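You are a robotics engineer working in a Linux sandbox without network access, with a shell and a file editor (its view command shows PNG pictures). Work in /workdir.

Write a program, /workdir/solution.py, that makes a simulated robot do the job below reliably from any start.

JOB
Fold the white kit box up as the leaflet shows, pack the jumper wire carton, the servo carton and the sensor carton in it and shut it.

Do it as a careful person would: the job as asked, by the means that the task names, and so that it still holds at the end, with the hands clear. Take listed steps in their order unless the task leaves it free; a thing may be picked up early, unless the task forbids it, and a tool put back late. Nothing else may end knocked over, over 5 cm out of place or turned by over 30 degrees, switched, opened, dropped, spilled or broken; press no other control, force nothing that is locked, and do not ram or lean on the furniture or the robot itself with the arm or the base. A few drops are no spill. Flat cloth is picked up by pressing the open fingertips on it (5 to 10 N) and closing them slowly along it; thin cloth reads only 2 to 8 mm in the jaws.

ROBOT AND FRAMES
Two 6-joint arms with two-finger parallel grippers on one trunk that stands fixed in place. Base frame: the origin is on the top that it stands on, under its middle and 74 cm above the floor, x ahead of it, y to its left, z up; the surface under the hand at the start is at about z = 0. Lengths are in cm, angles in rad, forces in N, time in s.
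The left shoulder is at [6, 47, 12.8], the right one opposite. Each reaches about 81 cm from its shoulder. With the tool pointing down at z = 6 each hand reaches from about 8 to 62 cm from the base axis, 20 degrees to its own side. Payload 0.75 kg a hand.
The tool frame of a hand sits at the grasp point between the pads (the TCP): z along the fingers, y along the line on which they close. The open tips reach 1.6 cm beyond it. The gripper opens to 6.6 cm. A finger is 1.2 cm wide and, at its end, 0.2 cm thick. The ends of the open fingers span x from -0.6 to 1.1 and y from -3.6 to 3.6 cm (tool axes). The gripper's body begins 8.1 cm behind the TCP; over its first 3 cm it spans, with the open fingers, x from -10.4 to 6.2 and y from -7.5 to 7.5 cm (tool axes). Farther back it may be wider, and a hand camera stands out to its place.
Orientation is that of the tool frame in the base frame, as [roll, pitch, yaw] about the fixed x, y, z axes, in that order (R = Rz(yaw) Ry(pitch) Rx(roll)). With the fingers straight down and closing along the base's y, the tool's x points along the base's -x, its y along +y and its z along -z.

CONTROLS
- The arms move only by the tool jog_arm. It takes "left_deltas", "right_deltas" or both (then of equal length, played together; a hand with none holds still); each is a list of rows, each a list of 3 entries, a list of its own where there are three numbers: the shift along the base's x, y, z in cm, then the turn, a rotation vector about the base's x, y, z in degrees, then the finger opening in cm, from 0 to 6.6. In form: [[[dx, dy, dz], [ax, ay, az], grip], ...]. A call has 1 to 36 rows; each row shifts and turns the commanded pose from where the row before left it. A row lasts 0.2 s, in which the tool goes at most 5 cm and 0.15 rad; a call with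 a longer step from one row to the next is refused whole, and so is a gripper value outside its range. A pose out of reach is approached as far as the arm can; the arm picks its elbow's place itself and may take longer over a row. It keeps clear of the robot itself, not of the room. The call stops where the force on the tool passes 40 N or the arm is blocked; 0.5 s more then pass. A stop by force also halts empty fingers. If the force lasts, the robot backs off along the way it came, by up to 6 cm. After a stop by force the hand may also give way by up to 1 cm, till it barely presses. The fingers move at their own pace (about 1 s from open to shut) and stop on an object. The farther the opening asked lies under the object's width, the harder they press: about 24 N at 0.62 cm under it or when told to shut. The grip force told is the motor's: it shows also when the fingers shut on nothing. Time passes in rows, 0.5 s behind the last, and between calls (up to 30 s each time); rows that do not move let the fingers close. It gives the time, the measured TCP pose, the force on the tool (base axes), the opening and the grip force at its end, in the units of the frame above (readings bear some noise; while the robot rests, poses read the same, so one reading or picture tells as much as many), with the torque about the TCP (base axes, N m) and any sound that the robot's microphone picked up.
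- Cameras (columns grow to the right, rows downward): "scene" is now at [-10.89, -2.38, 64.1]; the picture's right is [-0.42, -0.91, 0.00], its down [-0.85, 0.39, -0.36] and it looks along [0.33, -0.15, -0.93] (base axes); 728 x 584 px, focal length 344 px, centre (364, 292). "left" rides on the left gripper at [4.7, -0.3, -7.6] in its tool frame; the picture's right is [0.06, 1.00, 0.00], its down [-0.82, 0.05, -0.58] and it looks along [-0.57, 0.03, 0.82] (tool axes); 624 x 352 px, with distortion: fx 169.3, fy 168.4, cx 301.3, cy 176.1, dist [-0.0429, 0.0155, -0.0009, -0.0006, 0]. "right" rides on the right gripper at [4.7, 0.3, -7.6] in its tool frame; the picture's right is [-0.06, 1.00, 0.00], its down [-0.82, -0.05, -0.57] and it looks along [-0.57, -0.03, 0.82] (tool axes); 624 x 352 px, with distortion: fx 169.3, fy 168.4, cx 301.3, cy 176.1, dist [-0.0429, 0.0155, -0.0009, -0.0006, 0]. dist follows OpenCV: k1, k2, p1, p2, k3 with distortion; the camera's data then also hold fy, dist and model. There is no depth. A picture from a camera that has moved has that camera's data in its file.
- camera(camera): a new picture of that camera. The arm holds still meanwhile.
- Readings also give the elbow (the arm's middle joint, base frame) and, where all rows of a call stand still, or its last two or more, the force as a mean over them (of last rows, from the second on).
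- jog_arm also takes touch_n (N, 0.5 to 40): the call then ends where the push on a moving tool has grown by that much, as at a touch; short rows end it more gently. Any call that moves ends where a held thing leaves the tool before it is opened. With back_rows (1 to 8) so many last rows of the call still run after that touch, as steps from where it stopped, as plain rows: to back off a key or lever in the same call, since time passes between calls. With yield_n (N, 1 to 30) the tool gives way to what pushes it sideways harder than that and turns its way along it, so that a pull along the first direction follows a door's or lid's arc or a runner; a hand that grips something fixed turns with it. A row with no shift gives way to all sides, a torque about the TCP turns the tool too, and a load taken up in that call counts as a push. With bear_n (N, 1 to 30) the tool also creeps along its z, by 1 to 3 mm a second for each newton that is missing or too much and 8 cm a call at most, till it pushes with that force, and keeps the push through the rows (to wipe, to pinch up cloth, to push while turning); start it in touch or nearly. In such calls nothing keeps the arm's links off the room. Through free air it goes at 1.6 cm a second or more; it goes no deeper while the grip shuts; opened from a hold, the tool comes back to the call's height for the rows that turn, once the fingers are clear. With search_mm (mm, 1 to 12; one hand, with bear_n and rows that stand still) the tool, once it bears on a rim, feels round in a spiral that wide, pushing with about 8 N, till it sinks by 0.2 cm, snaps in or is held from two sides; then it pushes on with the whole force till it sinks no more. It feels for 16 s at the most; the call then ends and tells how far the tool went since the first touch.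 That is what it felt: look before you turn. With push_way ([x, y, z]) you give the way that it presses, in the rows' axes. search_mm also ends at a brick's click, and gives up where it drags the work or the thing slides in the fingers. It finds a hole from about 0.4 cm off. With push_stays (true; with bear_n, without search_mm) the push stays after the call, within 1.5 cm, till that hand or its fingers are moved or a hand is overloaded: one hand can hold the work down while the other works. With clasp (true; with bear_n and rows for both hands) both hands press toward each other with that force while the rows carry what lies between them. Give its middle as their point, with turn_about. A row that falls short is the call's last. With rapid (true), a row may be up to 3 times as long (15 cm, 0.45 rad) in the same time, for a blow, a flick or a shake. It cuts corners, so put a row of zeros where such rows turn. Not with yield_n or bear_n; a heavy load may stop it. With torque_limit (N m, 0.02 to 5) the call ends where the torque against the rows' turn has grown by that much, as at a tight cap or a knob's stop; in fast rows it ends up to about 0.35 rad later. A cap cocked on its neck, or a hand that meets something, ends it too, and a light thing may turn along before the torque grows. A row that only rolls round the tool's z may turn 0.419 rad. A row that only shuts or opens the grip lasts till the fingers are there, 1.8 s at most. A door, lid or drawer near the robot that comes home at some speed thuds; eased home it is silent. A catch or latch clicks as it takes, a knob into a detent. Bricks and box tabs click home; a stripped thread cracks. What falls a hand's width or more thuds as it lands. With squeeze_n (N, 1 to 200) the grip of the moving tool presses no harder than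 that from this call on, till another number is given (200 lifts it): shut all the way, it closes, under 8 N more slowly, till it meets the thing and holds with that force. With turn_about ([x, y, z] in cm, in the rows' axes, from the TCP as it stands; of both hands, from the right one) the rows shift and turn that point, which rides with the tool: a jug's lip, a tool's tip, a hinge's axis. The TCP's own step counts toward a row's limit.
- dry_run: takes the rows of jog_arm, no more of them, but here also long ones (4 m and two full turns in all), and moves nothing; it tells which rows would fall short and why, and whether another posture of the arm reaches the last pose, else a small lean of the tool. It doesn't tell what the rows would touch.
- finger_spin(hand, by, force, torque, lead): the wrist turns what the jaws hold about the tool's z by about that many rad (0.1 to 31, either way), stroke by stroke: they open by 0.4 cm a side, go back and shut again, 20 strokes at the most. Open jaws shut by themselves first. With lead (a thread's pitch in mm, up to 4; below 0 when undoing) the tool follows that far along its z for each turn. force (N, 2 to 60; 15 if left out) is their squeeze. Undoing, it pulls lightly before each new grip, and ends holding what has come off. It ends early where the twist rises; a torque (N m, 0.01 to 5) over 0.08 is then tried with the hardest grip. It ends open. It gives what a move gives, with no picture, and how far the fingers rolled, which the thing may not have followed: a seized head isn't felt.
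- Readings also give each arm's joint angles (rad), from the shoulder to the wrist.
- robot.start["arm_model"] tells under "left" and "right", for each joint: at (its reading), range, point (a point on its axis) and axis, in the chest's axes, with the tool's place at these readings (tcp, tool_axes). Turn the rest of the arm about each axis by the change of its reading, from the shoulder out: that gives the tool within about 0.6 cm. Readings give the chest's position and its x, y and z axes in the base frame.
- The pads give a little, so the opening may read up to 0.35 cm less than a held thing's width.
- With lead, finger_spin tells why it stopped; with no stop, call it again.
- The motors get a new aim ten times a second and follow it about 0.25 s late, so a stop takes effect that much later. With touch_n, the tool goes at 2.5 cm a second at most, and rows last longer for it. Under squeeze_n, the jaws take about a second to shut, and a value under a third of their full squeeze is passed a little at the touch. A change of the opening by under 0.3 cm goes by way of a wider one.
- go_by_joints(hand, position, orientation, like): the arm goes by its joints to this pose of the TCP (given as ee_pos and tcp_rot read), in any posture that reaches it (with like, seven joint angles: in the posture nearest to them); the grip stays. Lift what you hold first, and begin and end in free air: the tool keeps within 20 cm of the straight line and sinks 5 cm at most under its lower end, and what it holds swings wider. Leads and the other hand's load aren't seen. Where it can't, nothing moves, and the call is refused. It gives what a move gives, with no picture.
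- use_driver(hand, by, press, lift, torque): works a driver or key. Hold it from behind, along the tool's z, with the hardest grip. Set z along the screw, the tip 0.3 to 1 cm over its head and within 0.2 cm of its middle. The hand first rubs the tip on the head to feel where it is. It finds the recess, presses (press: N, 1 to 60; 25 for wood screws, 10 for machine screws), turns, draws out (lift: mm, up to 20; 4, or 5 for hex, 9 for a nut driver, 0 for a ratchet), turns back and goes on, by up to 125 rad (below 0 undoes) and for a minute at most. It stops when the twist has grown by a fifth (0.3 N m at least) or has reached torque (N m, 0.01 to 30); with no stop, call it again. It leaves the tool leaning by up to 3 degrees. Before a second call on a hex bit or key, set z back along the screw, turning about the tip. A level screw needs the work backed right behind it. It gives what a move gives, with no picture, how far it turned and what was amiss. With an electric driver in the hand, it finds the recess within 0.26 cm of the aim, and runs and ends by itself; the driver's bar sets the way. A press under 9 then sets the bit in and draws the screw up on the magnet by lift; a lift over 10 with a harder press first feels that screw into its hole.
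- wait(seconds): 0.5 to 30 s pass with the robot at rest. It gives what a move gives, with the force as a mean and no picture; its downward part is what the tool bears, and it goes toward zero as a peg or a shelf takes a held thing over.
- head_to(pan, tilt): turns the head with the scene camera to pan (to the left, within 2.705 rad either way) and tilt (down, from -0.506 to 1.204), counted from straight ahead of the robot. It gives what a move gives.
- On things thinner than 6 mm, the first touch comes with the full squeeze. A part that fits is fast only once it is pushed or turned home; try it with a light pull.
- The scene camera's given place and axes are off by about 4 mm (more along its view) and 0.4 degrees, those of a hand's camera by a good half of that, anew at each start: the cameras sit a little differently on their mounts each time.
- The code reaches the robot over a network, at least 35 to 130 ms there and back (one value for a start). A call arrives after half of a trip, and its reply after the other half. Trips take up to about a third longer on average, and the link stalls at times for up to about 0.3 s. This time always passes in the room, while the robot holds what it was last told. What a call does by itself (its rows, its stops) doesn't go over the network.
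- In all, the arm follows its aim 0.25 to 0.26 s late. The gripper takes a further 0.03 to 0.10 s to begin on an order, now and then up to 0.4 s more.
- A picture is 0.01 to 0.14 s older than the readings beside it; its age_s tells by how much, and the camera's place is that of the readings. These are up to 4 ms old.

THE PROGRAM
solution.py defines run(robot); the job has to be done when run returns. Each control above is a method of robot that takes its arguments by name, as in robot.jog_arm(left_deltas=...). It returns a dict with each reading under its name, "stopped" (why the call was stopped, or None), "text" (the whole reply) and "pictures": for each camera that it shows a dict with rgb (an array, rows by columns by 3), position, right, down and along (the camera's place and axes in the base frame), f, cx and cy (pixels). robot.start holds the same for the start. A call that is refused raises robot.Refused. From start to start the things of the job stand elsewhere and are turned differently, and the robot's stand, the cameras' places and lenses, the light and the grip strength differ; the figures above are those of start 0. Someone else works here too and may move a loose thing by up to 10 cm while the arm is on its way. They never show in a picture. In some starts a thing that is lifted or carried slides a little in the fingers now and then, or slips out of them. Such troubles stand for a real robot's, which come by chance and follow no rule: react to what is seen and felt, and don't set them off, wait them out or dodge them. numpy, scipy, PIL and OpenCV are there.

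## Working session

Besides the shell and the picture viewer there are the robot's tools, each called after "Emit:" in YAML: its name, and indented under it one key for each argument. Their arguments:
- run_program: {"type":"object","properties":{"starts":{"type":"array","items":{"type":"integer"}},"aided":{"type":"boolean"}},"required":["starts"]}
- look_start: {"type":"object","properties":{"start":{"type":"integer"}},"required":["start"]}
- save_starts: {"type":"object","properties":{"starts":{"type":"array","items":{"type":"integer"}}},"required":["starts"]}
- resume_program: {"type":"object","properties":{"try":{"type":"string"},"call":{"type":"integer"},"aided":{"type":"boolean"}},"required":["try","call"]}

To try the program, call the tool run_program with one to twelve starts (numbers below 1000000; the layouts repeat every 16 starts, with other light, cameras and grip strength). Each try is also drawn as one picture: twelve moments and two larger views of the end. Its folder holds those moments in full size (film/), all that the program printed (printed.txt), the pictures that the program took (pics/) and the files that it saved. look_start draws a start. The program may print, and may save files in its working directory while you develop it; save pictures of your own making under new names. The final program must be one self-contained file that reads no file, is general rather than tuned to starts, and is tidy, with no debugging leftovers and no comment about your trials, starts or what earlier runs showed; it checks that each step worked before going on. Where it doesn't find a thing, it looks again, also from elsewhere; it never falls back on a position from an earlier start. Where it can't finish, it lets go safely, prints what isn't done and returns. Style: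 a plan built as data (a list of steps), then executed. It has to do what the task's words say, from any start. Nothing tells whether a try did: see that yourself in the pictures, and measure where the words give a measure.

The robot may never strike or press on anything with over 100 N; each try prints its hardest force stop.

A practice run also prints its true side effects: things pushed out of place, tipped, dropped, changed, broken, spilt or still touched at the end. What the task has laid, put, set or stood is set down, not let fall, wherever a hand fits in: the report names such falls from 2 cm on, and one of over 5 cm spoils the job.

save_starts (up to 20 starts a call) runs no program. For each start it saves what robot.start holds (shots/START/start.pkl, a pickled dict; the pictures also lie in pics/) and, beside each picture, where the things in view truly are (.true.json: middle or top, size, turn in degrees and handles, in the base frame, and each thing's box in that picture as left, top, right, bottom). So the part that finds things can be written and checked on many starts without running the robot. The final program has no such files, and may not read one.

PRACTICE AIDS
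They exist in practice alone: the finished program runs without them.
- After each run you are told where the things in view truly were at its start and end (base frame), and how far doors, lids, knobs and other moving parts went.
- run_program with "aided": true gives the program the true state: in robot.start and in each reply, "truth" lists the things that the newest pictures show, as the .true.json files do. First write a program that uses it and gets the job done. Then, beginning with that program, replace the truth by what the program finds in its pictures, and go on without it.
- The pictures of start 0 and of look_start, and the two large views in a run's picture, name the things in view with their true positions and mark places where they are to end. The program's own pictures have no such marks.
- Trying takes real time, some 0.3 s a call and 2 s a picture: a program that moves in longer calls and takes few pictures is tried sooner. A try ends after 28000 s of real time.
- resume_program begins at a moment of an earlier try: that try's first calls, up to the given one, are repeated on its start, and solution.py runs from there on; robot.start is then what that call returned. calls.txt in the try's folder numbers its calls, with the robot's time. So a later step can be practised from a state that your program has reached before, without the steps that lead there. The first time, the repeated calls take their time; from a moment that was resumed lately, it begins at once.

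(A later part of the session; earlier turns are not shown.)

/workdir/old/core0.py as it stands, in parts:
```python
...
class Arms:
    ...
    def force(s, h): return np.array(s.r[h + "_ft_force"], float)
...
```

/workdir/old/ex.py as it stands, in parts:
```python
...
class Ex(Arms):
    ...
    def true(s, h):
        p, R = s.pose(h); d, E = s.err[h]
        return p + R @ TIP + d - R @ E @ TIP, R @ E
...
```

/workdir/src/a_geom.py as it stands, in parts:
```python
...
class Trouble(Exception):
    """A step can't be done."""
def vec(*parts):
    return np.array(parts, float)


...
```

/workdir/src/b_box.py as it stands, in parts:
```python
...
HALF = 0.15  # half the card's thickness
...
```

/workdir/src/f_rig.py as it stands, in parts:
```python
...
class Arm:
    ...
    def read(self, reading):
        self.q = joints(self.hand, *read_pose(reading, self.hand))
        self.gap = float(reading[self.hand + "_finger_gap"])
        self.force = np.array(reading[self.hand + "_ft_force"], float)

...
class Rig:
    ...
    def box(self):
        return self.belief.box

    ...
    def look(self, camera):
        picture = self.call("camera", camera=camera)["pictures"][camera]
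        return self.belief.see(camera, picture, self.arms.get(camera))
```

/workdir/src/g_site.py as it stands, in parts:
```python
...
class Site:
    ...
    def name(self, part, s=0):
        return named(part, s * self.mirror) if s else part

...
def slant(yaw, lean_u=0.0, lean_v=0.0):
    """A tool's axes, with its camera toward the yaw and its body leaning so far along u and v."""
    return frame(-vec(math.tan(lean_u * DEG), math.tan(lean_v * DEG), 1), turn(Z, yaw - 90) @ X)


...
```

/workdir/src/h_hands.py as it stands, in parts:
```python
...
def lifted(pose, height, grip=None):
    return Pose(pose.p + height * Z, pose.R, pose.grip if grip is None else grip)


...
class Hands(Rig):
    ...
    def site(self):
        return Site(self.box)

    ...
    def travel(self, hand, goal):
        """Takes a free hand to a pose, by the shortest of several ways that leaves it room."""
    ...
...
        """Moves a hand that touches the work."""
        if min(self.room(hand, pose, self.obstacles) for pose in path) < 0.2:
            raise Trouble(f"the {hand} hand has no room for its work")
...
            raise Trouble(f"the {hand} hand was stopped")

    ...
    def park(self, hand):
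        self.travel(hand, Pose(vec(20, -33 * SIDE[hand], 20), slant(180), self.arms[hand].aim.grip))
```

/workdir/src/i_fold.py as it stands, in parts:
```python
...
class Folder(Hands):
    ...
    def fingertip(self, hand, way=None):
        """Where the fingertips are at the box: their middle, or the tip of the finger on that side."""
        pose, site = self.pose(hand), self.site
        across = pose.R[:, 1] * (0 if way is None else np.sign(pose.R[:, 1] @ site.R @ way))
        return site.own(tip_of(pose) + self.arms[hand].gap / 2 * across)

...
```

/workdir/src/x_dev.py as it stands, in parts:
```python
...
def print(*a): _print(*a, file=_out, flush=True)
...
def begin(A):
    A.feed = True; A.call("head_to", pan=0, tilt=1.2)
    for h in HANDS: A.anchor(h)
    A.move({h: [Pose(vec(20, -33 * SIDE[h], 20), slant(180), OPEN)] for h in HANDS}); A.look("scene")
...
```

```bash
cd /workdir; cat src/g_site.py src/h_hands.py src/i_fold.py src/x_dev.py
```

```text
# ---------------------------------------------------------------- poses at the box

class Site:
    """Axes at the box: u across it and away from the trunk, v toward the lid, z up from the table. Where the lid
    lies to the robot's right they are a mirror image, and the hands change roles."""

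    def __init__(self, box):
        self.box, self.mirror = box, 1 if math.cos(box.yaw * DEG) > 0 else -1
        self.R = box.R * (self.mirror, 1, 1)
        self.front, self.back = HANDS[::-self.mirror]

    def name(self, part, s=0):
        return named(part, s * self.mirror) if s else part

    def fold(self, part, s=0):
        return self.box.folds[self.name(part, s)]

    def at(self, point):
        return self.box.centre + self.R @ point

    def own(self, point):
        return (point - self.box.centre) @ self.R

    def on(self, part, s, point):
        """Where a point of the flat blank is now, in these axes."""
        return self.own(self.box.on(self.name(part, s), vec(*point) * (self.mirror, 1, 1)))

    def pose(self, point, axes, grip=0.0, finger=None):
        """The pose that has the middle of the fingertips at the point, or the tip of the finger on that side."""
        tips = point - (grip / 2 * np.sign(axes[:, 1] @ finger) * axes[:, 1] if finger is not None else 0)
        R = self.R @ axes * (1, self.mirror, 1)
        return Pose(self.at(tips) - R @ TIP, R, grip)


def slant(yaw, lean_u=0.0, lean_v=0.0):
    """A tool's axes, with its camera toward the yaw and its body leaning so far along u and v."""
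    return frame(-vec(math.tan(lean_u * DEG), math.tan(lean_v * DEG), 1), turn(Z, yaw - 90) @ X)


def sole(axes):
    """How far the lowest corner of a fingertip lies under its middle."""
    return 0.52 * abs(axes[2, 0]) + 0.2 * abs(axes[2, 1])


def swing(hinge, out, degrees, radius, under=0.0):
    """The point of a panel that has swung up from the table about the hinge; under is taken from its middle plane."""
    c, s = math.cos(degrees * DEG), math.sin(degrees * DEG)
    return hinge + out * (radius * c + under * s) + Z * (radius * s - under * c)

# ---------------------------------------------------------------- the hands at work

def other(hand):
    return HANDS[hand == HANDS[0]]


def lifted(pose, height, grip=None):
    return Pose(pose.p + height * Z, pose.R, pose.grip if grip is None else grip)


def sweep(hand, a, b):
    """Poses from a to b with the fingertips going straight and the wrist turning as its joints allow."""
    qa, qb = (joints(hand, pose.p, pose.R) for pose in (a, b))
    n = max(1, math.ceil(max(norm(tip_of(b) - tip_of(a)) / 4, np.abs(qb - qa)[3:].max() / 0.3)))
    axes = [chain(hand, qa + (qb - qa) * (k + 1) / n).R for k in range(n - 1)] + [b.R]
    return [Pose(tip - R @ TIP, R, b.grip) for tip, R in zip(np.linspace(tip_of(a), tip_of(b), n + 1)[1:], axes)]


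class Hands(Rig):
    """The robot's hands, kept clear of each other and of what stands on the table."""

    obstacles = []

    @property
    def site(self):
        return Site(self.box)

    def room(self, hand, pose, things):
        """The least room round a hand at this pose; a joint near its end counts as want of room."""
        return min(between_hands({hand: pose, other(hand): self.pose(other(hand))}), off_trunk(hand, pose),
                   off_things(hand, pose, things), 1 + 20 * spare(hand, pose))

    def travel(self, hand, goal):
        """Takes a free hand to a pose, by the shortest of several ways that leaves it room."""
        now, things = self.pose(hand), self.obstacles + panel_solids(self.box)
        need = min(2.0, *(self.room(hand, pose, things) - 0.3 for pose in (now, goal)))
        if self.room(hand, goal, self.obstacles) < 0.2:
            raise Trouble(f"the {hand} hand has no room where it has to go")
        ways = []
        for height in (0, 9, 13, 18, 26):
            for back in (0, 8, 16):
                vias = [pose._replace(p=pose.p + max(0, height - tip_of(pose)[2]) * Z) for pose in (now, goal)]
                vias[1:1] = [pose._replace(p=pose.p - back * SIDE[hand] * Y) for pose in vias if back]
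                stops = [now] + vias + [goal]
                ways.append([pose for a, b in zip(stops, stops[1:]) if a is not b for pose in sweep(hand, a, b)])
        best = (-99, None)
        for way in sorted(ways, key=lambda way: len(trace(now, way, 4))):
            least = 99
            for pose in trace(now, way, 2):
                least = min(least, self.room(hand, pose, things), self.room(hand, pose._replace(grip=now.grip), things))
                if least <= best[0]:
                    break
            else:
                best = (least, way)
                if least >= need:
                    break
        if best[0] < min(need, 0.6):
            raise Trouble(f"the {hand} hand has no free way")
        if not self.move({hand: best[1]}, step=4):
            raise Trouble(f"the {hand} hand met something on its way")

    def stroke(self, hand, *path, step=1.0, push=None, lead=1.0):
        """Moves a hand that touches the work."""
        if min(self.room(hand, pose, self.obstacles) for pose in path) < 0.2:
            raise Trouble(f"the {hand} hand has no room for its work")
        if not self.move({hand: path}, step, {hand: push} if push is not None else None, lead, free=False):
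            raise Trouble(f"the {hand} hand was stopped")

    def press(self, hand, pose, force):
        """Sets the fingertips down on the pose and leaves them pressing."""
        self.travel(hand, lifted(pose, 2))
        self.stroke(hand, pose, pose, pose, push=(8 - force) * Z)
        for _ in range(2):
            missing = force - self.arms[hand].force[2]
            if abs(missing) > 2.5:
                self.bear(hand, -np.clip(missing, -10, 10) * Z)

    def lift(self, hand, height=3.0):
        self.stroke(hand, lifted(self.pose(hand), height))

    def park(self, hand):
        self.travel(hand, Pose(vec(20, -33 * SIDE[hand], 20), slant(180), self.arms[hand].aim.grip))

# ---------------------------------------------------------------- folding

class Folder(Hands):
    """The moves that fold the box."""

    def fingertip(self, hand, way=None):
        """Where the fingertips are at the box: their middle, or the tip of the finger on that side."""
        pose, site = self.pose(hand), self.site
        across = pose.R[:, 1] * (0 if way is None else np.sign(pose.R[:, 1] @ site.R @ way))
        return site.own(tip_of(pose) + self.arms[hand].gap / 2 * across)

    def hold(self, hand, u, v, force=21, lean=30, grip=0.0):
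        """Holds the card down with the fingertips."""
        way = -1 if hand == self.site.front else 1
        axes = slant(90 * way, 0, lean * way)
        self.press(hand, self.site.pose(vec(u, v, 2 * HALF + sole(axes)), axes, grip), force)

    def scoop(self, hand, hinge, out, width, axes, preload=8):
        """Lifts a flat panel so that it stays ajar: a fingertip on the table presses against its edge and takes it
        along. axes gives the tool's axes for a lean away from the hinge."""
        def pose(degrees, radius):
            point = swing(hinge, out, degrees, radius, HALF - sole(axes(6)))
            return self.site.pose(point, axes(6 - 0.25 * degrees), OPEN, out)

        self.travel(hand, lifted(pose(0, width + 0.55), 2))
        self.look(hand)
        self.stroke(hand, *[pose(0, width + 0.55)] * 2, step=0.7, push=-3 * Z)
        self.stroke(hand, *[pose(0, width)] * 4, push=-preload * self.site.R @ out - 2 * Z, lead=0)
        self.show("pressed", hand, finger=out)
        angles = np.r_[0.3:2:0.3, 3:12:2, 13:47:3]
        self.stroke(hand, *[pose(a, width) for a in angles], lead=np.minimum(1, angles / 2),
                    push=[preload * self.site.R @ (hinge - swing(hinge, out, a, 1)) for a in angles])
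        self.show("arc", hand, finger=out)
        self.stroke(hand, pose(angles[-1], width + 1.2), step=0.7)

    def bend(self, hand, name, hinge, out, width, axes, top, seconds):
        """Raises a flat panel, reaches under it and holds it bent over."""
        def pose(degrees, radius):
            return self.site.pose(swing(hinge, out, degrees, radius, 0.1), axes(26), 3.0, out)

        for _ in range(6):
            self.scoop(hand, hinge, out, width, axes)
            self.stroke(hand, pose(40, width + 1.5), pose(20, width + 1.2), pose(4, width + 1), step=1.5)
            self.stroke(hand, *[pose(a, width - 0.9) for a in np.linspace(4, top, 20)])
            self.show("over", hand, finger=out)
            if self.box.folds[name] > 60:
                break
            self.lift(hand)
        else:
            raise Trouble(f"the edge of the {name} can't be caught")
        self.call("wait", seconds=seconds)
        back = 0.45 * top
        self.stroke(hand, *[pose(a, width - 0.9) for a in np.linspace(top - 10, back, 6)], pose(back, width + 1.5), step=2)
        self.show("off")

    def fold_side(self, s):
        site = self.site
        self.hold(site.front, -5.8 * s, 0.5)
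        hinge = vec(9.15 * s, self.fingertip(site.front)[1], HALF)
        self.bend(site.back, site.name("side", s), hinge, s * X, 5.11, lambda lean: slant(90, s * lean, 6 + 0.3 * lean), 140, 30)
        self.park(site.back)
        self.lift(site.front, 5)

    def fold_ear(self, hand, s, end, top):
        """One finger leads the ear round its crease and pinches it to the side, which the other finger backs."""
        axes, hinge = slant(90 * end, 0, 12 * end), vec(9.5 * s, 8.31 * end, 2.6)

        def pose(degrees, grip=3.8):
            point = hinge + 3.3 * vec(-s * math.sin(degrees * DEG), end * math.cos(degrees * DEG), 0)
            return self.site.pose(point, axes, grip, -s * X)

        def pinch(degrees):
            return pose(degrees, 0.35 + 3.3 * math.sin(degrees * DEG))

        self.travel(hand, lifted(pose(-50), 4))
        self.look(hand)
        self.stroke(hand, pose(-50), *map(pose, range(-30, 111, 15)), step=1.2)
        self.show("110", hand, finger=-s * X)
        self.stroke(hand, *map(pinch, (125, 137, 147, 156, top, top, top)))
        self.show("pinched", hand, finger=-s * X)
        self.stroke(hand, *map(pinch, (147, 125)), pose(100), pose(70), pose(50), lifted(pose(50), 4), step=1.5)
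        self.show("off")

# ================= DEV ONLY
import pickle, copy, os, traceback
np.set_printoptions(precision=2, suppress=True, linewidth=200)
_out = open("out.txt", "w")
_print = print
def print(*a): _print(*a, file=_out, flush=True)
TN={'front wall':'front','wall top':'top','inner wall':'inner','back wall':'back','lid flap':'flap','right lid wing':'right wing','left lid wing':'left wing'}
SHORT={'front':'F','top':'T','inner':'I','back':'B','lid':'L','flap':'P','right side':'S+','left side':'S-','right front ear':'fe+','left front ear':'fe-','right back ear':'be+','left back ear':'be-','right wing':'W+','left wing':'W-'}
class Dev(Job if 'Job' in globals() else Folder):
    feed = False
    def __init__(s, robot):
        s.robot = robot; s.log = []; s.hist = []; s.true = {}; s.things = {}; s.tilt = 0
        t = robot.start["time_s"]
        if t > 1:
            H = pickle.load(open("/workdir/state.pkl", "rb")); k = min(range(len(H)), key=lambda i: abs(H[i][0] - t) - 1e-6 * i)
            s.hist = H[:k + 1]; print("resumed", H[k][0], t); s.restore(H[k][1]); s.reply = robot.start; s.resumed = True
        else:
            super().__init__(robot); s.resumed = False
        s.note(robot.start)
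    def dump(s):
        d = {k: v for k, v in s.__dict__.items() if k not in ("robot", "log", "hist", "reply", "arms", "belief")}
        d["arms"] = {h: {**a.__dict__, "aim": tuple(a.aim)} for h, a in s.arms.items()}; d["belief"] = s.belief.__dict__
        def plain(v):
            if isinstance(v, tuple) and hasattr(v, "_fields"): return ("NT", type(v).__name__, [plain(x) for x in v])
            if isinstance(v, dict): return {k: plain(x) for k, x in v.items()}
            if isinstance(v, list): return [plain(x) for x in v]
            return v
        return copy.deepcopy(plain(d))
    def restore(s, d):
        def rich(v):
            if isinstance(v, tuple) and len(v) == 3 and isinstance(v[0], str) and v[0] == "NT": return globals()[v[1]](*[rich(x) for x in v[2]])
            if isinstance(v, dict): return {k: rich(x) for k, x in v.items()}
            if isinstance(v, list): return [rich(x) for x in v]
            return v
        d = rich(copy.deepcopy(d)); s.arms = {}
        for h, a in d.pop("arms").items():
            s.arms[h] = Arm.__new__(Arm); s.arms[h].__dict__.update(a); s.arms[h].aim = Pose(*a["aim"])
        s.belief = Belief.__new__(Belief); s.belief.__dict__.update(d.pop("belief")); s.__dict__.update(d)
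    def mark(s): s.hist.append((s.reply["time_s"], s.dump()))
    def note(s, r):
        for t in r.get("truth", []):
            k = t["name"].replace("white kit box ", ""); k = TN.get(k, k)
            if k == "white kit box": s.true.update(x=t["centre"][0], y=t["centre"][1], yaw=t["yaw"]); s.tilt = t["tilt"]; s.bz = t["centre"][2]
            elif k in FOLDS: s.true[k] = t["now"]
            else: s.things[k] = t
    def sync(s):
        """take the truth as a measurement"""
        B = s.belief
        for k, v in s.true.items():
            i = B.KEYS.index(k); e = v - B.x[i]
            if k == "yaw":
                e = (e + 180) % 360 - 180
                if abs(e) > 0.7: B.expect(k, B.x[i] + e, 0.4)
            elif k in "xy":
                last = getattr(s, "last" + k, None)
                if last is None: B.expect(k, v, 0.05)
                elif v != last: B.x[i] += v - last; B.P[i, i] += 0.04 ** 2
                setattr(s, "last" + k, v)
            else: B.expect(k, v, 0.3)
    def call(s, control, **a):
        r = super().call(control, **a); s.note(r); s.calls = getattr(s, "calls", 0) + 1
        if s.feed: s.sync()
        extra = [l for l in r.get("text", "").split("\n") if not l.startswith(("time_s", "left_", "right_", "chest", "head", "left joints", "right joints", "stops so far"))]
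        if extra and control != "camera": print("   !", r.get("time_s"), [e[:150] for e in extra])
        if control == "camera":
            cam = a["camera"]
            s.log.append(dict(cam=cam, pic=r["pictures"][cam], r={k: v for k, v in s.reply.items() if k not in ("pictures", "truth", "text")}, true=dict(s.true), things=dict(s.things), x=s.belief.x.copy(), P=s.belief.P.copy(), mounts=s.belief.mounts, tag=getattr(s, "tag", "")))
        return r
    def bear(s, *a): super().bear(*a); s.mark()
    def move(s, *a, **k):
        ok = super().move(*a, **k); s.mark(); return ok
    def look(s, cam):
        S = super().look(cam); s.log[-1].update(x1=s.belief.x.copy(), uv=S.uv, good=S.good); s.mark(); return S
    def show(s, tag, *hs, finger=None):
        txt = ""; b = s.site; T = s.true
        for h in hs:
            P = s.pose(h); pt = tip_of(P) + (0 if finger is None else s.arms[h].gap / 2 * P.R[:, 1] * np.sign(P.R[:, 1] @ b.R @ finger)); txt += f" |{h[0]} {b.own(pt).round(2)} F={(s.arms[h].force @ b.R).round().astype(int)} g={s.arms[h].gap:.1f}"
        print(f"#{getattr(s,'calls',0)} {s.reply['time_s']:.0f}s {tag} ({T.get('x')},{T.get('y')},{T.get('yaw')},t{s.tilt})", " ".join(f"{SHORT[k]}={v:.1f}" for k, v in T.items() if k in FOLDS and abs(v) > 1.5), txt)
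    def save(s):
        pickle.dump(s.log, open("log.pkl", "wb")); pickle.dump(s.hist, open("state.pkl", "wb"))
def run(robot):
    A = Dev(robot)
    try: experiment(A)
    except Exception: print("\n".join(l for l in traceback.format_exc().split("\n") if "~~" not in l and "^^" not in l)[-600:])
    A.save()
def begin(A):
    A.feed = True; A.call("head_to", pan=0, tilt=1.2)
    for h in HANDS: A.anchor(h)
    A.move({h: [Pose(vec(20, -33 * SIDE[h], 20), slant(180), OPEN)] for h in HANDS}); A.look("scene")
def rooms(A, tag, h, poses):
    o = other(h); print("   room", tag, "hands %.1f trunk %.1f spare %.2f" % (min(between_hands({h: p, o: A.pose(o)}) for p in poses), min(off_trunk(h, p) for p in poses), min(spare(h, p) for p in poses)))
```

```bash
cd /workdir; cat src/c_view.py src/d_belief.py src/e_room.py; cat exp/e7.py exp/e6.py dev.py
```

```text
# ---------------------------------------------------------------- pictures

def camera_axes(picture):
    return Rotation.from_matrix(np.column_stack([picture[k] for k in ("right", "down", "along")])).as_matrix()


class View:
    """A picture without distortion, and the place of its camera."""

    def __init__(self, picture):
        self.rgb, self.f = picture["rgb"], float(picture["f"])
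        self.c = vec(picture["cx"] - 0.5, picture["cy"] - 0.5)
        self.size = vec(*self.rgb.shape[1::-1])
        if "dist" in picture:
            lenses = [np.array([[self.f, 0, self.c[0]], [0, fy, self.c[1]], [0, 0, 1]])
                      for fy in (picture["fy"], self.f)]
            maps = cv2.initUndistortRectifyMap(lenses[0], np.array(picture["dist"], float), None, lenses[1],
                                               self.rgb.shape[1::-1], cv2.CV_32FC1)
            self.rgb = cv2.remap(self.rgb, *maps, cv2.INTER_LINEAR, borderMode=cv2.BORDER_REPLICATE)
        self.smooth = cv2.GaussianBlur(self.rgb.astype(np.float32), (0, 0), 0.7)
        self.p, self.R = self.told = np.array(picture["position"], float), camera_axes(picture)

    def local(self, points):
        return (points - self.p) @ self.R

    def pixels(self, points):
        q = self.local(points)
        return self.c + self.f * q[..., :2] / np.maximum(q[..., 2:], 0.3)

    def shows(self, points, margin=3):
        uv = self.pixels(points)
        return (self.local(points)[..., 2] > 2) & (uv > margin).all(-1) & (uv < self.size - 1 - margin).all(-1)

    def rays(self, uv):
        return np.concatenate([(uv - self.c) / self.f, np.ones(uv.shape[:-1] + (1,))], -1) @ self.R.T

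    def ground(self, uv, z=0.0):
        """The points at height z that these pixels show."""
        rays = self.rays(uv)
        return self.p + rays * (z - self.p[2]) / np.minimum(rays[..., 2:], -0.05)

    def slopes(self, points, ways):
        """By how many pixels along the given ways the points move for each cm in space."""
        q = self.local(points)
        return np.c_[ways, -(ways * q[:, :2]).sum(1) / q[:, 2]] * self.f / q[:, 2:] @ self.R.T

    def colours(self, uv):
        uv = uv.astype(np.float32)
        return cv2.remap(self.smooth, uv[..., 0], uv[..., 1], cv2.INTER_LINEAR, borderMode=cv2.BORDER_REPLICATE)


def behind(box, eye, points, before=None):
    """Which points the box hides from the eye; with before, any panel nearer than so far along the ray counts."""
    hidden = np.zeros(len(points), bool)
    for name, (R, t) in box.frames.items():
        start, ways = (eye - t) @ R, (points - eye) @ R
        corners = np.array(PANELS[name].outline)
        edges = np.roll(corners, -1, 0) - corners
        for z in (-HALF, 0, HALF):
            along = (z - start[2]) / np.where(np.abs(ways[:, 2]) < 1e-6, 1e-6, ways[:, 2])
            hit = start[:2] + along[:, None] * ways[:, :2]
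            rel = hit[:, None] - corners
            crossing = (rel[..., 1] < 0) != (rel[..., 1] < edges[:, 1])
            left = (rel[..., 0] * edges[:, 1] - rel[..., 1] * edges[:, 0]) * np.sign(edges[:, 1]) < 0
            hidden |= ((crossing & left).sum(1) % 2 == 1) & (along > 0) & (along < (before or 1))
    return hidden


def silhouette(view, box):
    """The box's edges that stand against the room: panel's number, place on the blank, pixel and outward way."""
    R, t = (np.array(part)[RIM_PANEL] for part in zip(*box.frames.values()))
    eye = np.einsum("nji,nj->ni", R, view.p - t) - RIM_AT
    own = RIM_AT - np.outer(HALF * np.sign(eye[:, 2] * (eye * RIM_OUT).sum(1)), Z)
    point, onward, inward = (np.einsum("nij,nj->ni", R, q) + t
                             for q in (own, own + 0.05 * np.cross(Z, RIM_OUT), RIM_AT - 0.1 * RIM_OUT))
    uv = view.pixels(point)
    out = (view.pixels(onward) - uv)[:, ::-1] * (1, -1)
    out *= np.sign(((uv - view.pixels(inward)) * out).sum(1, keepdims=True))
    out /= np.linalg.norm(out, axis=1, keepdims=True) + 1e-9
    keep = np.flatnonzero(view.shows(point))
    keep = keep[~behind(box, view.p, view.p + view.rays(uv[keep] + 1.5 * out[keep]), before=1e3)]
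    return RIM_PANEL[keep], own[keep], uv[keep], out[keep]


def find_edges(view, uv, out, reach, fits):
    """How far along its way each pixel's edge lies, and whether there is one. fits(inside, outside) rates colours."""
    steps = np.arange(-reach - 3, reach + 3.1, 0.5)
    line = view.colours(uv[:, None] + steps[None, :, None] * out[:, None])
    slope = np.abs(line[:, 5:-7, 2] - line[:, 7:-5, 2])
    score = slope * fits(line[:, :-12], line[:, 10:-2])
    k = np.argmax(np.minimum(score, 25) * (1 - 0.5 * np.abs(steps[6:-6]) / reach) + 0.2 * score, 1)
    n, last = np.arange(len(k)), slope.shape[1] - 2
    k = np.clip(k, 1, last)
    for _ in range(2):
        k = np.clip(k + np.sign(slope[n, k + 1] - slope[n, k - 1]).astype(int)
                    * (np.maximum(slope[n, k + 1], slope[n, k - 1]) > slope[n, k]), 1, last)
    a, b, c = slope[n, k - 1], slope[n, k], slope[n, k + 1]
    return steps[6:-6][k] + 0.25 * np.clip((a - c) / np.minimum(a - 2 * b + c, -1e-3), -1, 1), score.max(1) > 6


def is_card(rgb):
    return (rgb[..., 2] > 0.68 * rgb[..., 0]) & (rgb[..., 2] > 45)


def is_table(rgb):
    return (rgb[..., 0] > 1.15 * rgb[..., 2] + 2) & (rgb[..., 0] > 28)


def card_on_table(inside, outside):
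    return is_card(inside) & is_table(outside) & (inside[..., 2] > 1.35 * outside[..., 2])


def finger_on_card(inside, outside):
    return is_card(outside) & (outside[..., 2] > 1.7 * inside[..., 2]) & (inside[..., 0] < 1.25 * inside[..., 2] + 3)


# ---------------------------------------------------------------- what is believed

def finger_rim(gap):
    """Points on the fingers' edges as the hand's camera sees them, the way along each edge and a point inside."""
    tip_a, tip_b = vec(-0.14, -0.01, 1.61), vec(0.89, 0, 1.65)
    edges = [(tip_a, tip_b), (tip_a, tip_a + (-1.09, 0.31, -3)), (tip_b, tip_b + (0.53, 1.56, -3))]
    rows = [np.array([a + u * (b - a), a + (u + 0.02) * (b - a), (0.4, 0.3, 1.0)]) + gap / 2 * Y
            for a, b in edges for u in np.linspace(0.2, 0.8, 7)]
    return np.concatenate([rows, np.array(rows) * (1, -1, 1)]).transpose(1, 0, 2)


class Belief:
    """The box's place and creases and the errors of joints and cameras, as one Kalman filter fed by edges."""

    KEYS = ["x", "y", "yaw"] + FOLDS
    BOX = slice(0, 17)
    JOINTS = {"left": slice(17, 23), "right": slice(23, 29)}
    MOUNT = {"left": slice(29, 35), "right": slice(35, 41), "scene": slice(41, 47)}
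    SHAKE = [0.06] * 3 + [0.25] * 3  # how far a hand's camera may be off in a single picture

    def __init__(self, start):
        mount = [0.17, 0.17, 0.28, 0.25, 0.25, 0.25]
        self.x = np.zeros(47)
        self.P = np.diag(np.r_[[0.01] * 17, [1.5] * 12, mount * 2, 0.4, 0.4, 0.6, 0.4, 0.4, 0.4] ** 2)
        self.mounts = {}
        for hand in HANDS:
            p, R = read_pose(start, hand)
            picture = start["pictures"][hand]
            self.mounts[hand] = (R.T @ (picture["position"] - p), R.T @ camera_axes(picture))

    @property
    def box(self):
        return self.box_of(self.x)

    @staticmethod
    def box_of(x):
        return Box(*x[:3], dict(zip(FOLDS, x[3:17])))

    def errors(self, hand):
        return self.x[self.JOINTS[hand]] * DEG

    def doubt(self, key):
        i = self.KEYS.index(key)
        return math.sqrt(self.P[i, i])

    def expect(self, key, value, doubt):
        """Forgets what was known of a crease or of the box's place, and starts from this value."""
        i = self.KEYS.index(key)
        self.P[i, :] = self.P[:, i] = 0
        self.x[i], self.P[i, i] = value, doubt ** 2

    def loosen(self, doubts):
        for key, doubt in doubts.items():
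            i = self.KEYS.index(key)
            self.P[i, i] += doubt ** 2

    def place_camera(self, view, camera, arm, x):
        """Puts the view's camera where x has it. Gives the tool's chain and the twist of the camera for each unknown."""
        p, R = view.told
        links, moves = None, np.zeros((len(x), 6))
        if arm:
            offset, tilt = self.mounts[camera]
            links = chain(camera, arm.q + x[self.JOINTS[camera]] * DEG)
            links = links._replace(p=links.p + links.R @ x[47:50], R=links.R @ rotmat(x[50:] * DEG))
            p, R = links.p + links.R @ offset, links.R @ tilt
            moves[self.JOINTS[camera]] = [twist(a, at) for a, at in zip(links.axes, links.points)]
            moves[47:] = twists(links.R, links.p)
        off = x[self.MOUNT[camera]]
        view.p, view.R = p + R @ off[:3], R @ rotmat(off[3:] * DEG)
        moves[self.MOUNT[camera]] = twists(view.R, view.p)
        return links, moves

    def see(self, camera, picture, arm=None):
        """Fits all that is believed to the edges in a picture. Gives the view and, for each panel, how many of
        its edge points were found in place and how many should show."""
        view = View(picture)
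        prior, P = np.r_[self.x, np.zeros(6)], np.diag(np.r_[np.zeros(47), self.SHAKE] ** 2)
        P[:47, :47] = self.P
        x, after, weight = prior.copy(), P, np.linalg.inv(P)

        def measure(x, panel, own, rim):
            """The points' places and how each moves across the camera's view for each unknown."""
            links, moves = self.place_camera(view, camera, arm, x)
            box = self.box_of(x)
            R, t = (np.array(part)[panel] for part in zip(*box.frames.values()))
            points = np.vstack([np.einsum("nij,nj->ni", R, own) + t] + ([rim @ links.R.T + links.p] if len(rim) else []))
            moves = -moves
            moves[self.BOX] = box.twists()
            acts = np.zeros((len(points), len(x)))
            acts[:len(own)] = 1
            acts[:len(own), 3:17] = CARRIES[panel]
            acts[:, self.MOUNT[camera]] = 1
            return points, moves, acts

        def jacobian(points, out, moves, acts):
            slopes = view.slopes(points, out)
            return np.c_[slopes, np.cross(points, slopes)] @ moves.T * acts

        for limit in (40, 24, 14, 8, 5, 3):
            links, _ = self.place_camera(view, camera, arm, x)
            panel, own, uv, out = silhouette(view, self.box_of(x))
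            rim = np.zeros((0, 3))
            if links:
                rim, onward, inward = finger_rim(arm.gap)
                tips, onward, inward = (view.pixels(q @ links.R.T + links.p) for q in (rim, onward, inward))
                ways = (onward - tips)[:, ::-1] * (1, -1)
                ways *= np.sign(((tips - inward) * ways).sum(1, keepdims=True)) / np.linalg.norm(ways, axis=1)[:, None]
                uv, out = np.vstack([uv, tips]), np.vstack([out, ways])
            if not len(own):
                return Sight(view, dict.fromkeys(NAMES, 0), dict.fromkeys(NAMES, 0), uv, np.zeros(len(uv), bool))
            points, moves, acts = measure(x, panel, own, rim)
            J = jacobian(points, out, moves, acts)
            reach = np.clip(3 * np.sqrt(((J @ P) * J).sum(1)), 3, limit)
            off, found = np.zeros(len(uv)), np.zeros(len(uv), bool)
            for part, fits in ((slice(0, len(own)), card_on_table), (slice(len(own), None), finger_on_card)):
                if len(uv[part]):
                    off[part], found[part] = find_edges(view, uv[part], out[part], math.ceil(reach[part].max()), fits)
            found &= np.abs(off) <= reach
            goal = uv + off[:, None] * out
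            for k in range(3):
                points, moves, acts = measure(x, panel, own, rim)
                J, miss = jacobian(points, out, moves, acts), ((goal - view.pixels(points)) * out).sum(1)
                scale = np.maximum(0.6, reach / (2 + 2 * k))
                w = found / (1 + (miss / scale) ** 2) ** 2 / (3 * scale) ** 2
                after = np.linalg.inv(J.T @ (w[:, None] * J) + weight)
                x = x + after @ (J.T @ (w * miss) + weight @ (prior - x))
        good = found & (np.abs(((goal - view.pixels(measure(x, panel, own, rim)[0])) * out).sum(1)) < 1.3)
        self.x, self.P = x[:47], (after + after.T)[:47, :47] / 2
        counts = [np.bincount(which, minlength=len(NAMES)) for which in (panel[good[:len(own)]], panel)]
        return Sight(view, *(dict(zip(NAMES, count)) for count in counts), uv, good)


Sight = namedtuple("Sight", "view found shown uv good")


def read_pose(reading, hand):
    return (np.array(reading[hand + "_ee_pos"], float),
            Rotation.from_euler("xyz", reading[hand + "_tcp_rot"]).as_matrix())


# ---------------------------------------------------------------- room for the hands

FINGER = np.array([[(-0.3, 0, 0.9), (1.0, 0.4, 1.63)], [(-0.7, 0.1, 0), (1.15, 0.9, 0.9)],
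                   [(-1.6, 0.15, -2.3), (1.9, 1.9, 0)], [(-2.7, 0.35, -7.6), (3, 2.7, -2.3)]])
BODY = np.array([[(-3, -7.5, -10.1), (3, 7.5, -7.6)], [(3, -2, -9.8), (6.2, 2, -7.3)],
                 [(-10.5, -2.3, -14.8), (-3, 2.3, -9.7)], [(-3.3, -3.7, -22), (3.3, 3.7, -10.1)]])
TRUNK = [(vec(0, 0, z), 5.3) for z in (0, 1.5)] + [(vec(-0.35 * max(0, z - 9), 0, z), 3.2) for z in range(4, 50, 2)]
Solid = namedtuple("Solid", "p R blocks points")


def edge_points(blocks, step=2.0):
    """Points along the edges of blocks, each given by its lowest and its highest corner."""
    out = []
    for low, high in blocks:
        grid = np.stack(np.meshgrid(*[np.linspace(a, b, math.ceil((b - a) / step) + 1)
                                      for a, b in zip(low, high)]), -1).reshape(-1, 3)
        out.append(grid[((grid == low) | (grid == high)).sum(1) >= 2])
    return np.vstack(out)


FINGER_POINTS, BODY_POINTS = edge_points(FINGER), edge_points(BODY)


def solid(p, R, blocks):
    blocks = np.array(blocks, float)
    return Solid(p, R, blocks, edge_points(blocks) @ R.T + p)


def gripper(pose, fingers=True):
    """The hand as a solid."""
    blocks, points = BODY, BODY_POINTS
    if fingers:
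        one, rim = FINGER + pose.grip / 2 * Y, FINGER_POINTS + pose.grip / 2 * Y
        blocks = np.vstack([blocks, one, np.sort(one * (1, -1, 1), 1)])
        points = np.vstack([points, rim, rim * (1, -1, 1)])
    return Solid(pose.p, pose.R, blocks, points @ pose.R.T + pose.p)


def forearm(hand, pose):
    """The middles of balls of radius 4 that fill the forearm."""
    elbow, wrist = chain(hand, joints(hand, pose.p, pose.R)).points[2:4]
    return np.linspace(wrist, elbow, 10)


def distances(thing, points):
    """How far each point lies outside the solid."""
    own = ((points - thing.p) @ thing.R)[:, None]
    out = np.maximum(thing.blocks[:, 0] - own, own - thing.blocks[:, 1])
    return (np.linalg.norm(np.maximum(out, 0), axis=2) + np.minimum(out.max(2), 0)).min(1)


def apart(a, b):
    return min(distances(a, b.points).min(), distances(b, a.points).min())


def between_hands(poses):
    """The room between the two hands and their forearms."""
    a, b = (gripper(poses[hand]) for hand in HANDS)
    arm_a, arm_b = (forearm(hand, poses[hand]) for hand in HANDS)
    return min(apart(a, b), distances(a, arm_b).min() - 4, distances(b, arm_a).min() - 4,
               np.linalg.norm(arm_a[:, None] - arm_b, axis=2).min() - 8)


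def off_trunk(hand, pose):
    middles, radii = (np.array(part) for part in zip(*TRUNK))
    return min((distances(gripper(pose), middles) - radii).min(),
               (np.linalg.norm(forearm(hand, pose)[:, None] - middles, axis=2) - radii).min() - 4)


def off_things(hand, pose, things):
    own, arm = gripper(pose), forearm(hand, pose)
    return min([min(apart(own, thing), distances(thing, arm).min() - 4) for thing in things], default=99.0)


def panel_solids(box):
    """The box's panels that stand above the table, as solids."""
    out = []
    for name, (R, t) in box.frames.items():
        if box.corners(name)[:, 2].max() > 1:
            outline = np.array(PANELS[name].outline)
            out.append(solid(t, R, [[(*outline.min(0), -HALF), (*outline.max(0), HALF)]]))
    return out
Dev.__bases__ = (Folder,)
def experiment(A):
    begin(A); S = A.site; F, L = S.front, S.back
    for s in (1, -1):
        A.hold(F, -5 * s, -1, force=22); A.show("hold", F); nm = S.name("side", s)
        hinge = vec(9.15 * s, 0, HALF); out = s * X
        for lu, lv in ((8, 0), (22, 0), (22, 20), (45, 0), (45, 20)):
            if s < 0 and lu > 30: continue
            axes = slant(90, lu * s, lv); res = []
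            pose = lambda a, r, dz=0: A.site.pose(swing(hinge, out, a, r, HALF - sole(axes)) + dz * Z, axes, OPEN, out)
            def tip():
                P = A.pose(L); p = A.site.own(tip_of(P)) + A.arms[L].gap / 2 * axes[:, 1] * np.sign(axes[:, 1] @ out); return "%.2f/%.2f" % (p[0] * s - 14.26, p[2] - sole(axes))
            for pre, down in ((6, 1), (12, 1), (12, 6), (9, -2)):
                A.travel(L, lifted(pose(0, 5.7), 2))
                if not res: A.look(L)
                A.stroke(L, *[pose(0, 5.7)] * 2, step=0.7, push=-3 * Z); t0 = tip(); b0 = A.box.centre
                A.stroke(L, *[pose(0, 5.11)] * 4, step=0.3, push=-pre * A.site.R @ out - down * Z); t1 = tip(); f1 = (A.arms[L].force @ A.site.R)[[0, 2]].round()
                A.stroke(L, *[pose(a, 5.11) for a in np.arange(2, 13, 2)], push=-pre * A.site.R @ out); t2 = tip(); ang = A.true.get(nm)
                print(f"s{s} lu{lu} lv{lv} pre{pre} dn{down}: {t0} {t1} F{f1} {t2} slid {(A.box.centre - b0) @ A.site.R @ out:.1f} ANG {ang}"); res.append(ang)
                A.stroke(L, pose(12, 6.2))
        A.park(L); A.lift(F)
def experiment(A):
    begin(A); S = A.site; F, L = S.front, S.back
    for s in (1, -1): A.fold_side(s)
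    A.hold(F, 0, -2.5, force=14); A.show("hold", F)
    for s, top in ((1, 165), (-1, 172)): A.fold_ear(L, s, 1, top)
    A.lift(F, 5); A.park(F); A.hold(L, 0, 3, force=14); A.show("hold", L)
    for s, top in ((1, 165), (-1, 172)): A.fold_ear(F, s, -1, top)
    A.park(F); A.look("scene"); A.show("done")
import pickle,sys,glob,json,time
for f in sorted(glob.glob('/workdir/src/[a-w]_*.py')): exec(open(f).read())
np.set_printoptions(precision=2,suppress=True,linewidth=200)
TN={'front wall':'front','wall top':'top','inner wall':'inner','back wall':'back','lid flap':'flap','right lid wing':'right wing','left lid wing':'left wing'}
def things(truth): return {t['name'].replace('white kit box ',''):t for t in truth}
def true_state(truth,st=None):
    T=things(truth); st=dict(st or {})
    if 'white kit box' in T:
        b=T['white kit box']; st.update(x=b['centre'][0],y=b['centre'][1],yaw=b['yaw'])
    for k,t in T.items():
        if TN.get(k,k) in FOLDS: st[TN.get(k,k)]=t['now']
    return st
def sheet(ims,cols,name='pics/a.png',scale=1):
    h=max(i.shape[0] for i in ims); w=max(i.shape[1] for i in ims); rows=-(-len(ims)//cols)
    S=np.zeros((h*rows,w*cols,3),np.uint8)
    for k,i in enumerate(ims): S[k//cols*h:k//cols*h+i.shape[0],k%cols*w:k%cols*w+i.shape[1]]=i
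    cv2.imwrite('/workdir/'+name,cv2.resize(S,None,fx=scale,fy=scale,interpolation=cv2.INTER_AREA if scale<1 else cv2.INTER_CUBIC)[...,::-1])
def load(run,f='log.pkl'): return pickle.load(open(glob.glob(f'/workdir/runs/{run}*')[0]+'/'+f,'rb'))
def start(s): return pickle.load(open(f'/workdir/shots/{s}/start.pkl','rb'))
def truth0(s): return json.load(open(f'/workdir/shots/{s}/pics/000_scene.true.json'))['things']
def draw(s):
    im=s.view.rgb.copy()
    for p,g in zip(s.uv,s.good): cv2.circle(im,tuple(int(round(a)) for a in p),1,(0,255,0) if g else (255,0,0),-1)
    return im
```

View /workdir/start0/pics/000_scene.png

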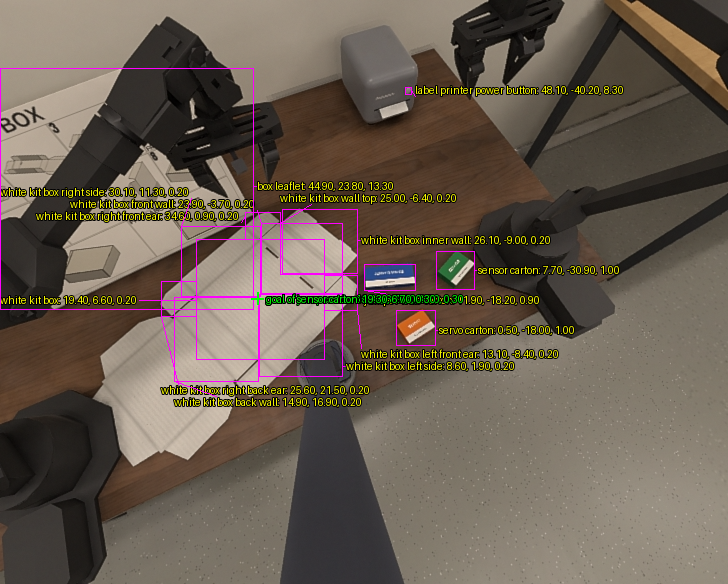

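```bash
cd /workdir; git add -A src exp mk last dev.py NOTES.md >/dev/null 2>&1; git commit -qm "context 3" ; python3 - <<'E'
import re
p='src/h_hands.py'; s=open(p).read()
s=s.replace("def stroke(self, hand, *path, step=1.0, push=None, lead=1.0):","def stroke(self, hand, *path, step=1.0, push=None, lead=1.0, **options):")
s=s.replace("lead, free=False):\n            raise Trouble(f\"the {hand} hand was stopped\")","lead, free=False, **options):\n            raise Trouble(f\"the {hand} hand was stopped\")")
open(p,'w').write(s)
E
cat > exp/e9.py <<'E'
def experiment(A):
    begin(A); S = A.site; F, L = S.front, S.back
    for s in (1, -1):
        nm = S.name("side", s); out = s * X; first = True
        for N, sq in ((18, 8), (12, 5), (22, 12)):
            for phi0 in (-5, -3.5, -2, -0.5, 1):
                hinge = vec(9.15 * s, 0, HALF); W = 5.11; d = 6.6 - W - 0.35
                foot = hinge - d * out + HALF * Z
                def pose(phi, gap, grip):
                    axes = slant(90, -phi * s, 0)
                    return A.site.pose(foot, axes, gap, -out)._replace(grip=grip)
                A.travel(L, lifted(pose(phi0, 6.6, 6.6), 2))
                if first: A.look(L); first = False
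                b0 = A.box.centre
                A.stroke(L, *[pose(phi0, 6.6, 6.6)] * 3, step=0.7, push=(8 - N) * Z)
                f0 = A.arms[L].force[2]; ti, to = A.fingertip(L, -out), A.fingertip(L, out)
                A.stroke(L, *[pose(phi0, 6.3, 5.2)] * 4, push=(8 - N) * Z, squeeze_n=sq)
                g1 = A.arms[L].gap
                A.stroke(L, *[pose(a, 6.2, 5.2) for a in np.linspace(phi0 + 1, 9, 7)], push=(8 - N) * Z)
                print(f"s{s} N{N} sq{sq} phi{phi0}: in {ti[0]*s-9.15:.2f}/{ti[2]:.2f} out {to[0]*s-14.26:.2f}/{to[2]:.2f} F{f0:.0f} gap {g1:.2f} {A.arms[L].gap:.2f} F{A.arms[L].force[2]:.0f} slid {(A.box.centre - b0) @ A.site.R @ out:.1f} ANG {A.true.get(nm)}")
                A.stroke(L, *[pose(9, 6.6, 6.6)] * 2, lifted(pose(9, 6.6, 6.6), 2))
        A.park(L)
E
./mk e9
```

```text
bash: git: command not found
```

Emit:
run_program:
  starts: [7,13]
  aided: true

```text
start 7: the program ran to its end; ended at 136 s after 82 calls; force stops 0; side effects: none; picture: runs/028_start7/film.png
truly, at the start (base frame, cm): white kit box middle [17.9, 11.6, 0.2], turned 4.0 degrees; jumper wire carton middle [17.7, -15.2, 0.9], turned -75.0 degrees; white kit box inside top [17.9, 11.8, 0.3], turned 4.0 degrees; servo carton middle [28.2, -17.9, 1.0], turned 138.0 degrees; sensor carton middle [1.0, -11.7, 1.0], turned 171.0 degrees; white kit box right side middle [29.6, 12.4, 0.2], turned to 0.0 degrees (shut 90.0, open 0.0); box leaflet middle [52.1, 13.6, 13.3], turned -103.0 degrees; white kit box right front ear middle [30.4, 1.2, 0.2], turned to -0.0 degrees (shut 90.0, open 0.0); white kit box right back ear middle [28.9, 23.5, 0.2], turned to 0.0 degrees (shut 90.0, open 0.0); white kit box front wall middle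 [18.7, 0.4, 0.2], turned to -0.0 degrees (shut 90.0, open 0.0); white kit box wall top middle [18.9, -2.5, 0.2], turned to -0.0 degrees (shut 90.0, open 0.0); white kit box inner wall middle [19.1, -5.3, 0.2], turned to -0.0 degrees (shut 90.0, open 0.0); white kit box back wall middle [17.2, 22.8, 0.2], turned to -0.0 degrees (shut 90.0, open 0.0); white kit box right lid wing middle [27.1, 34.5, 0.2], turned to 0.0 degrees (shut 90.0, open 0.0); white kit box left side middle [6.2, 10.8, 0.2], turned to 0.0 degrees (shut 90.0, open 0.0); white kit box left front ear middle [7.0, -0.4, 0.2], turned to -0.0 degrees (shut 90.0, open 0.0)
truly, at the end (base frame, cm): white kit box middle [14.7, 7.4, 0.2], turned -1.0 degrees; jumper wire carton middle [17.1, -17.2, 0.9], turned -71.0 degrees; white kit box inside top [14.7, 7.6, 0.3], turned -1.0 degrees; servo carton middle [28.2, -17.9, 1.0], turned 138.0 degrees; sensor carton middle [1.0, -11.7, 1.0], turned 171.0 degrees; white kit box lid middle [15.3, 29.4, 0.2], turned to -0.0 degrees (shut 90.0, open 0.0); white kit box right lid wing middle [26.0, 29.4, 0.2], turned to 0.1 degrees (shut 90.0, open 0.0); white kit box lid flap middle [15.5, 39.6, 0.2], turned to 0.0 degrees (shut 90.0, open 0.0); white kit box back wall middle [15.0, 18.7, 0.2], turned to 0.0 degrees (shut 90.0, open 0.0); white kit box left lid wing middle [4.6, 30.0, 0.2], turned to 0.0 degrees (shut 90.0, open 0.0); white kit box right back ear middle [26.7, 18.3, 0.2], turned to 0.2 degrees (shut 90.0, open 0.0); white kit box left back ear middle [3.3, 18.9, 0.2], turned to 0.2 degrees (shut 90.0, open 0.0); label printer power button middle [48.1, -40.2, 8.3], slid to -0.0 (shut 0.0, open 0.2); white kit box inner wall middle [14.3,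 -9.5, 0.2], turned to 0.1 degrees (shut 90.0, open 0.0); white kit box right side middle [26.4, 7.1, 0.2], turned to 0.2 degrees (shut 90.0, open 0.0); white kit box wall top middle [14.3, -6.7, 0.2], turned to 0.1 degrees (shut 90.0, open 0.0)
truly, parts that move: white kit box right side turns from 90 (shut) to 0 (open) degrees: 0 at the start, 0 to 13.5 on the way, 0.2 at the end; white kit box right front ear turns from 90 (shut) to 0 (open) degrees: -0 at the start, -0 to 0.2 on the way, 0.2 at the end; white kit box right back ear turns from 90 (shut) to 0 (open) degrees: 0 at the start, 0 to 0.2 on the way, 0.2 at the end; white kit box front wall turns from 90 (shut) to 0 (open) degrees: -0 at the start, -0 to 0.5 on the way, 0.3 at the end; white kit box wall top turns from 90 (shut) to 0 (open) degrees: -0 at the start, -0 to 0.1 on the way, 0.1 at the end; white kit box inner wall turns from 90 (shut) to 0 (open) degrees: -0 at the start, -0 to 0.1 on the way, 0.1 at the end; white kit box back wall turns from 90 (shut) to 0 (open) degrees: -0 at the start, -0 to 0.1 on the way, 0 at the end; white kit box right lid wing turns from 90 (shut) to 0 (open) degrees: 0 at the start, 0 to 0.1 on the way, 0.1 at the end

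start 13: the program ran to its end; ended at 167 s after 97 calls; force stops 0; side effects: none; picture: runs/028_start13/film.png
truly, at the start (base frame, cm): white kit box middle [18.2, 14.4, 0.2], turned -1.0 degrees; jumper wire carton middle [11.3, -16.4, 0.9], turned -61.0 degrees; white kit box inside top [18.2, 14.6, 0.3], turned -1.0 degrees; servo carton middle [1.3, -18.0, 1.0], turned -139.0 degrees; sensor carton middle [31.7, -15.8, 1.0], turned 161.0 degrees; box leaflet middle [48.7, 17.8, 13.3], turned -70.0 degrees; white kit box right side middle [29.9, 14.3, 0.2], turned to 0.0 degrees (shut 90.0, open 0.0); white kit box right front ear middle [29.8, 3.0, 0.2], turned to -0.0 degrees (shut 90.0, open 0.0); white kit box inner wall middle [18.0, -2.5, 0.2], turned to -0.0 degrees (shut 90.0, open 0.0); white kit box right back ear middle [30.1, 25.5, 0.2], turned to 0.0 degrees (shut 90.0, open 0.0); white kit box front wall middle [18.1, 3.2, 0.2], turned to -0.0 degrees (shut 90.0, open 0.0); white kit box wall top middle [18.0, 0.3, 0.2], turned to -0.0 degrees (shut 90.0, open 0.0); white kit box back wall middle [18.4, 25.7, 0.2], turned to -0.0 degrees (shut 90.0, open 0.0); label printer power button middle [48.1, -40.2, 8.3], slid to -0.0 (shut 0.0, open 0.2); white kit box right lid wing middle [29.2, 36.6, 0.2], turned to 0.0 degrees (shut 90.0, open 0.0); white kit box left side middle [6.5, 14.6, 0.2], turned to 0.0 degrees (shut 90.0, open 0.0)
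truly, at the end (base frame, cm): white kit box middle [9.7, 12.5, 0.2], turned -10.0 degrees; jumper wire carton middle [11.3, -16.4, 0.9], turned -61.0 degrees; white kit box inside top [9.7, 12.6, 0.3], turned -10.0 degrees; servo carton middle [1.3, -18.0, 1.0], turned -139.0 degrees; sensor carton middle [31.7, -15.8, 1.0], turned 161.0 degrees; white kit box left side middle [-1.9, 14.4, 0.2], turned to -0.0 degrees (shut 90.0, open 0.0); white kit box left back ear middle [0.0, 25.4, 0.2], turned to 0.1 degrees (shut 90.0, open 0.0); white kit box left front ear middle [-3.8, 3.3, 0.2], turned to 0.0 degrees (shut 90.0, open 0.0); white kit box front wall middle [7.8, 1.4, 0.2], turned to 0.1 degrees (shut 90.0, open 0.0); white kit box back wall middle [11.6, 23.5, 0.2], turned to -0.0 degrees (shut 90.0, open 0.0); white kit box wall top middle [7.3, -1.5, 0.2], turned to 0.0 degrees (shut 90.0, open 0.0); white kit box inner wall middle [6.8, -4.3, 0.2], turned to 0.0 degrees (shut 90.0, open 0.0); white kit box left lid wing middle [2.9, 36.2, 0.2], turned to 0.0 degrees (shut 90.0, open 0.0); white kit box right side middle [21.2, 10.5, 0.2], turned to 0.2 degrees (shut 90.0, open 0.0); white kit box lid middle [13.4, 34.1, 0.2], turned to 0.0 degrees (shut 90.0, open 0.0); white kit box right back ear middle [23.1, 21.5, 0.2], turned to 0.2 degrees (shut 90.0, open 0.0)
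truly, parts that move: white kit box right side turns from 90 (shut) to 0 (open) degrees: 0 at the start, 0 to 14.3 on the way, 0.2 at the end; white kit box right front ear turns from 90 (shut) to 0 (open) degrees: -0 at the start, -0 to 0.3 on the way, 0.3 at the end; white kit box inner wall turns from 90 (shut) to 0 (open) degrees: -0 at the start, -0 to -0 on the way, 0 at the end; white kit box right back ear turns from 90 (shut) to 0 (open) degrees: 0 at the start, 0 to 0.2 on the way, 0.2 at the end; white kit box front wall turns from 90 (shut) to 0 (open) degrees: -0 at the start, -0 to 0.1 on the way, 0.1 at the end; white kit box wall top turns from 90 (shut) to 0 (open) degrees: -0 at the start, -0 to -0 on the way, 0 at the end; white kit box back wall turns from 90 (shut) to 0 (open) degrees: -0 at the start, -0 to 0.1 on the way, -0 at the end; label printer power button slides from 0 (shut) to 2 (open) mm: -0 at the start, -0 to -0 on the way, -0 at the end
```

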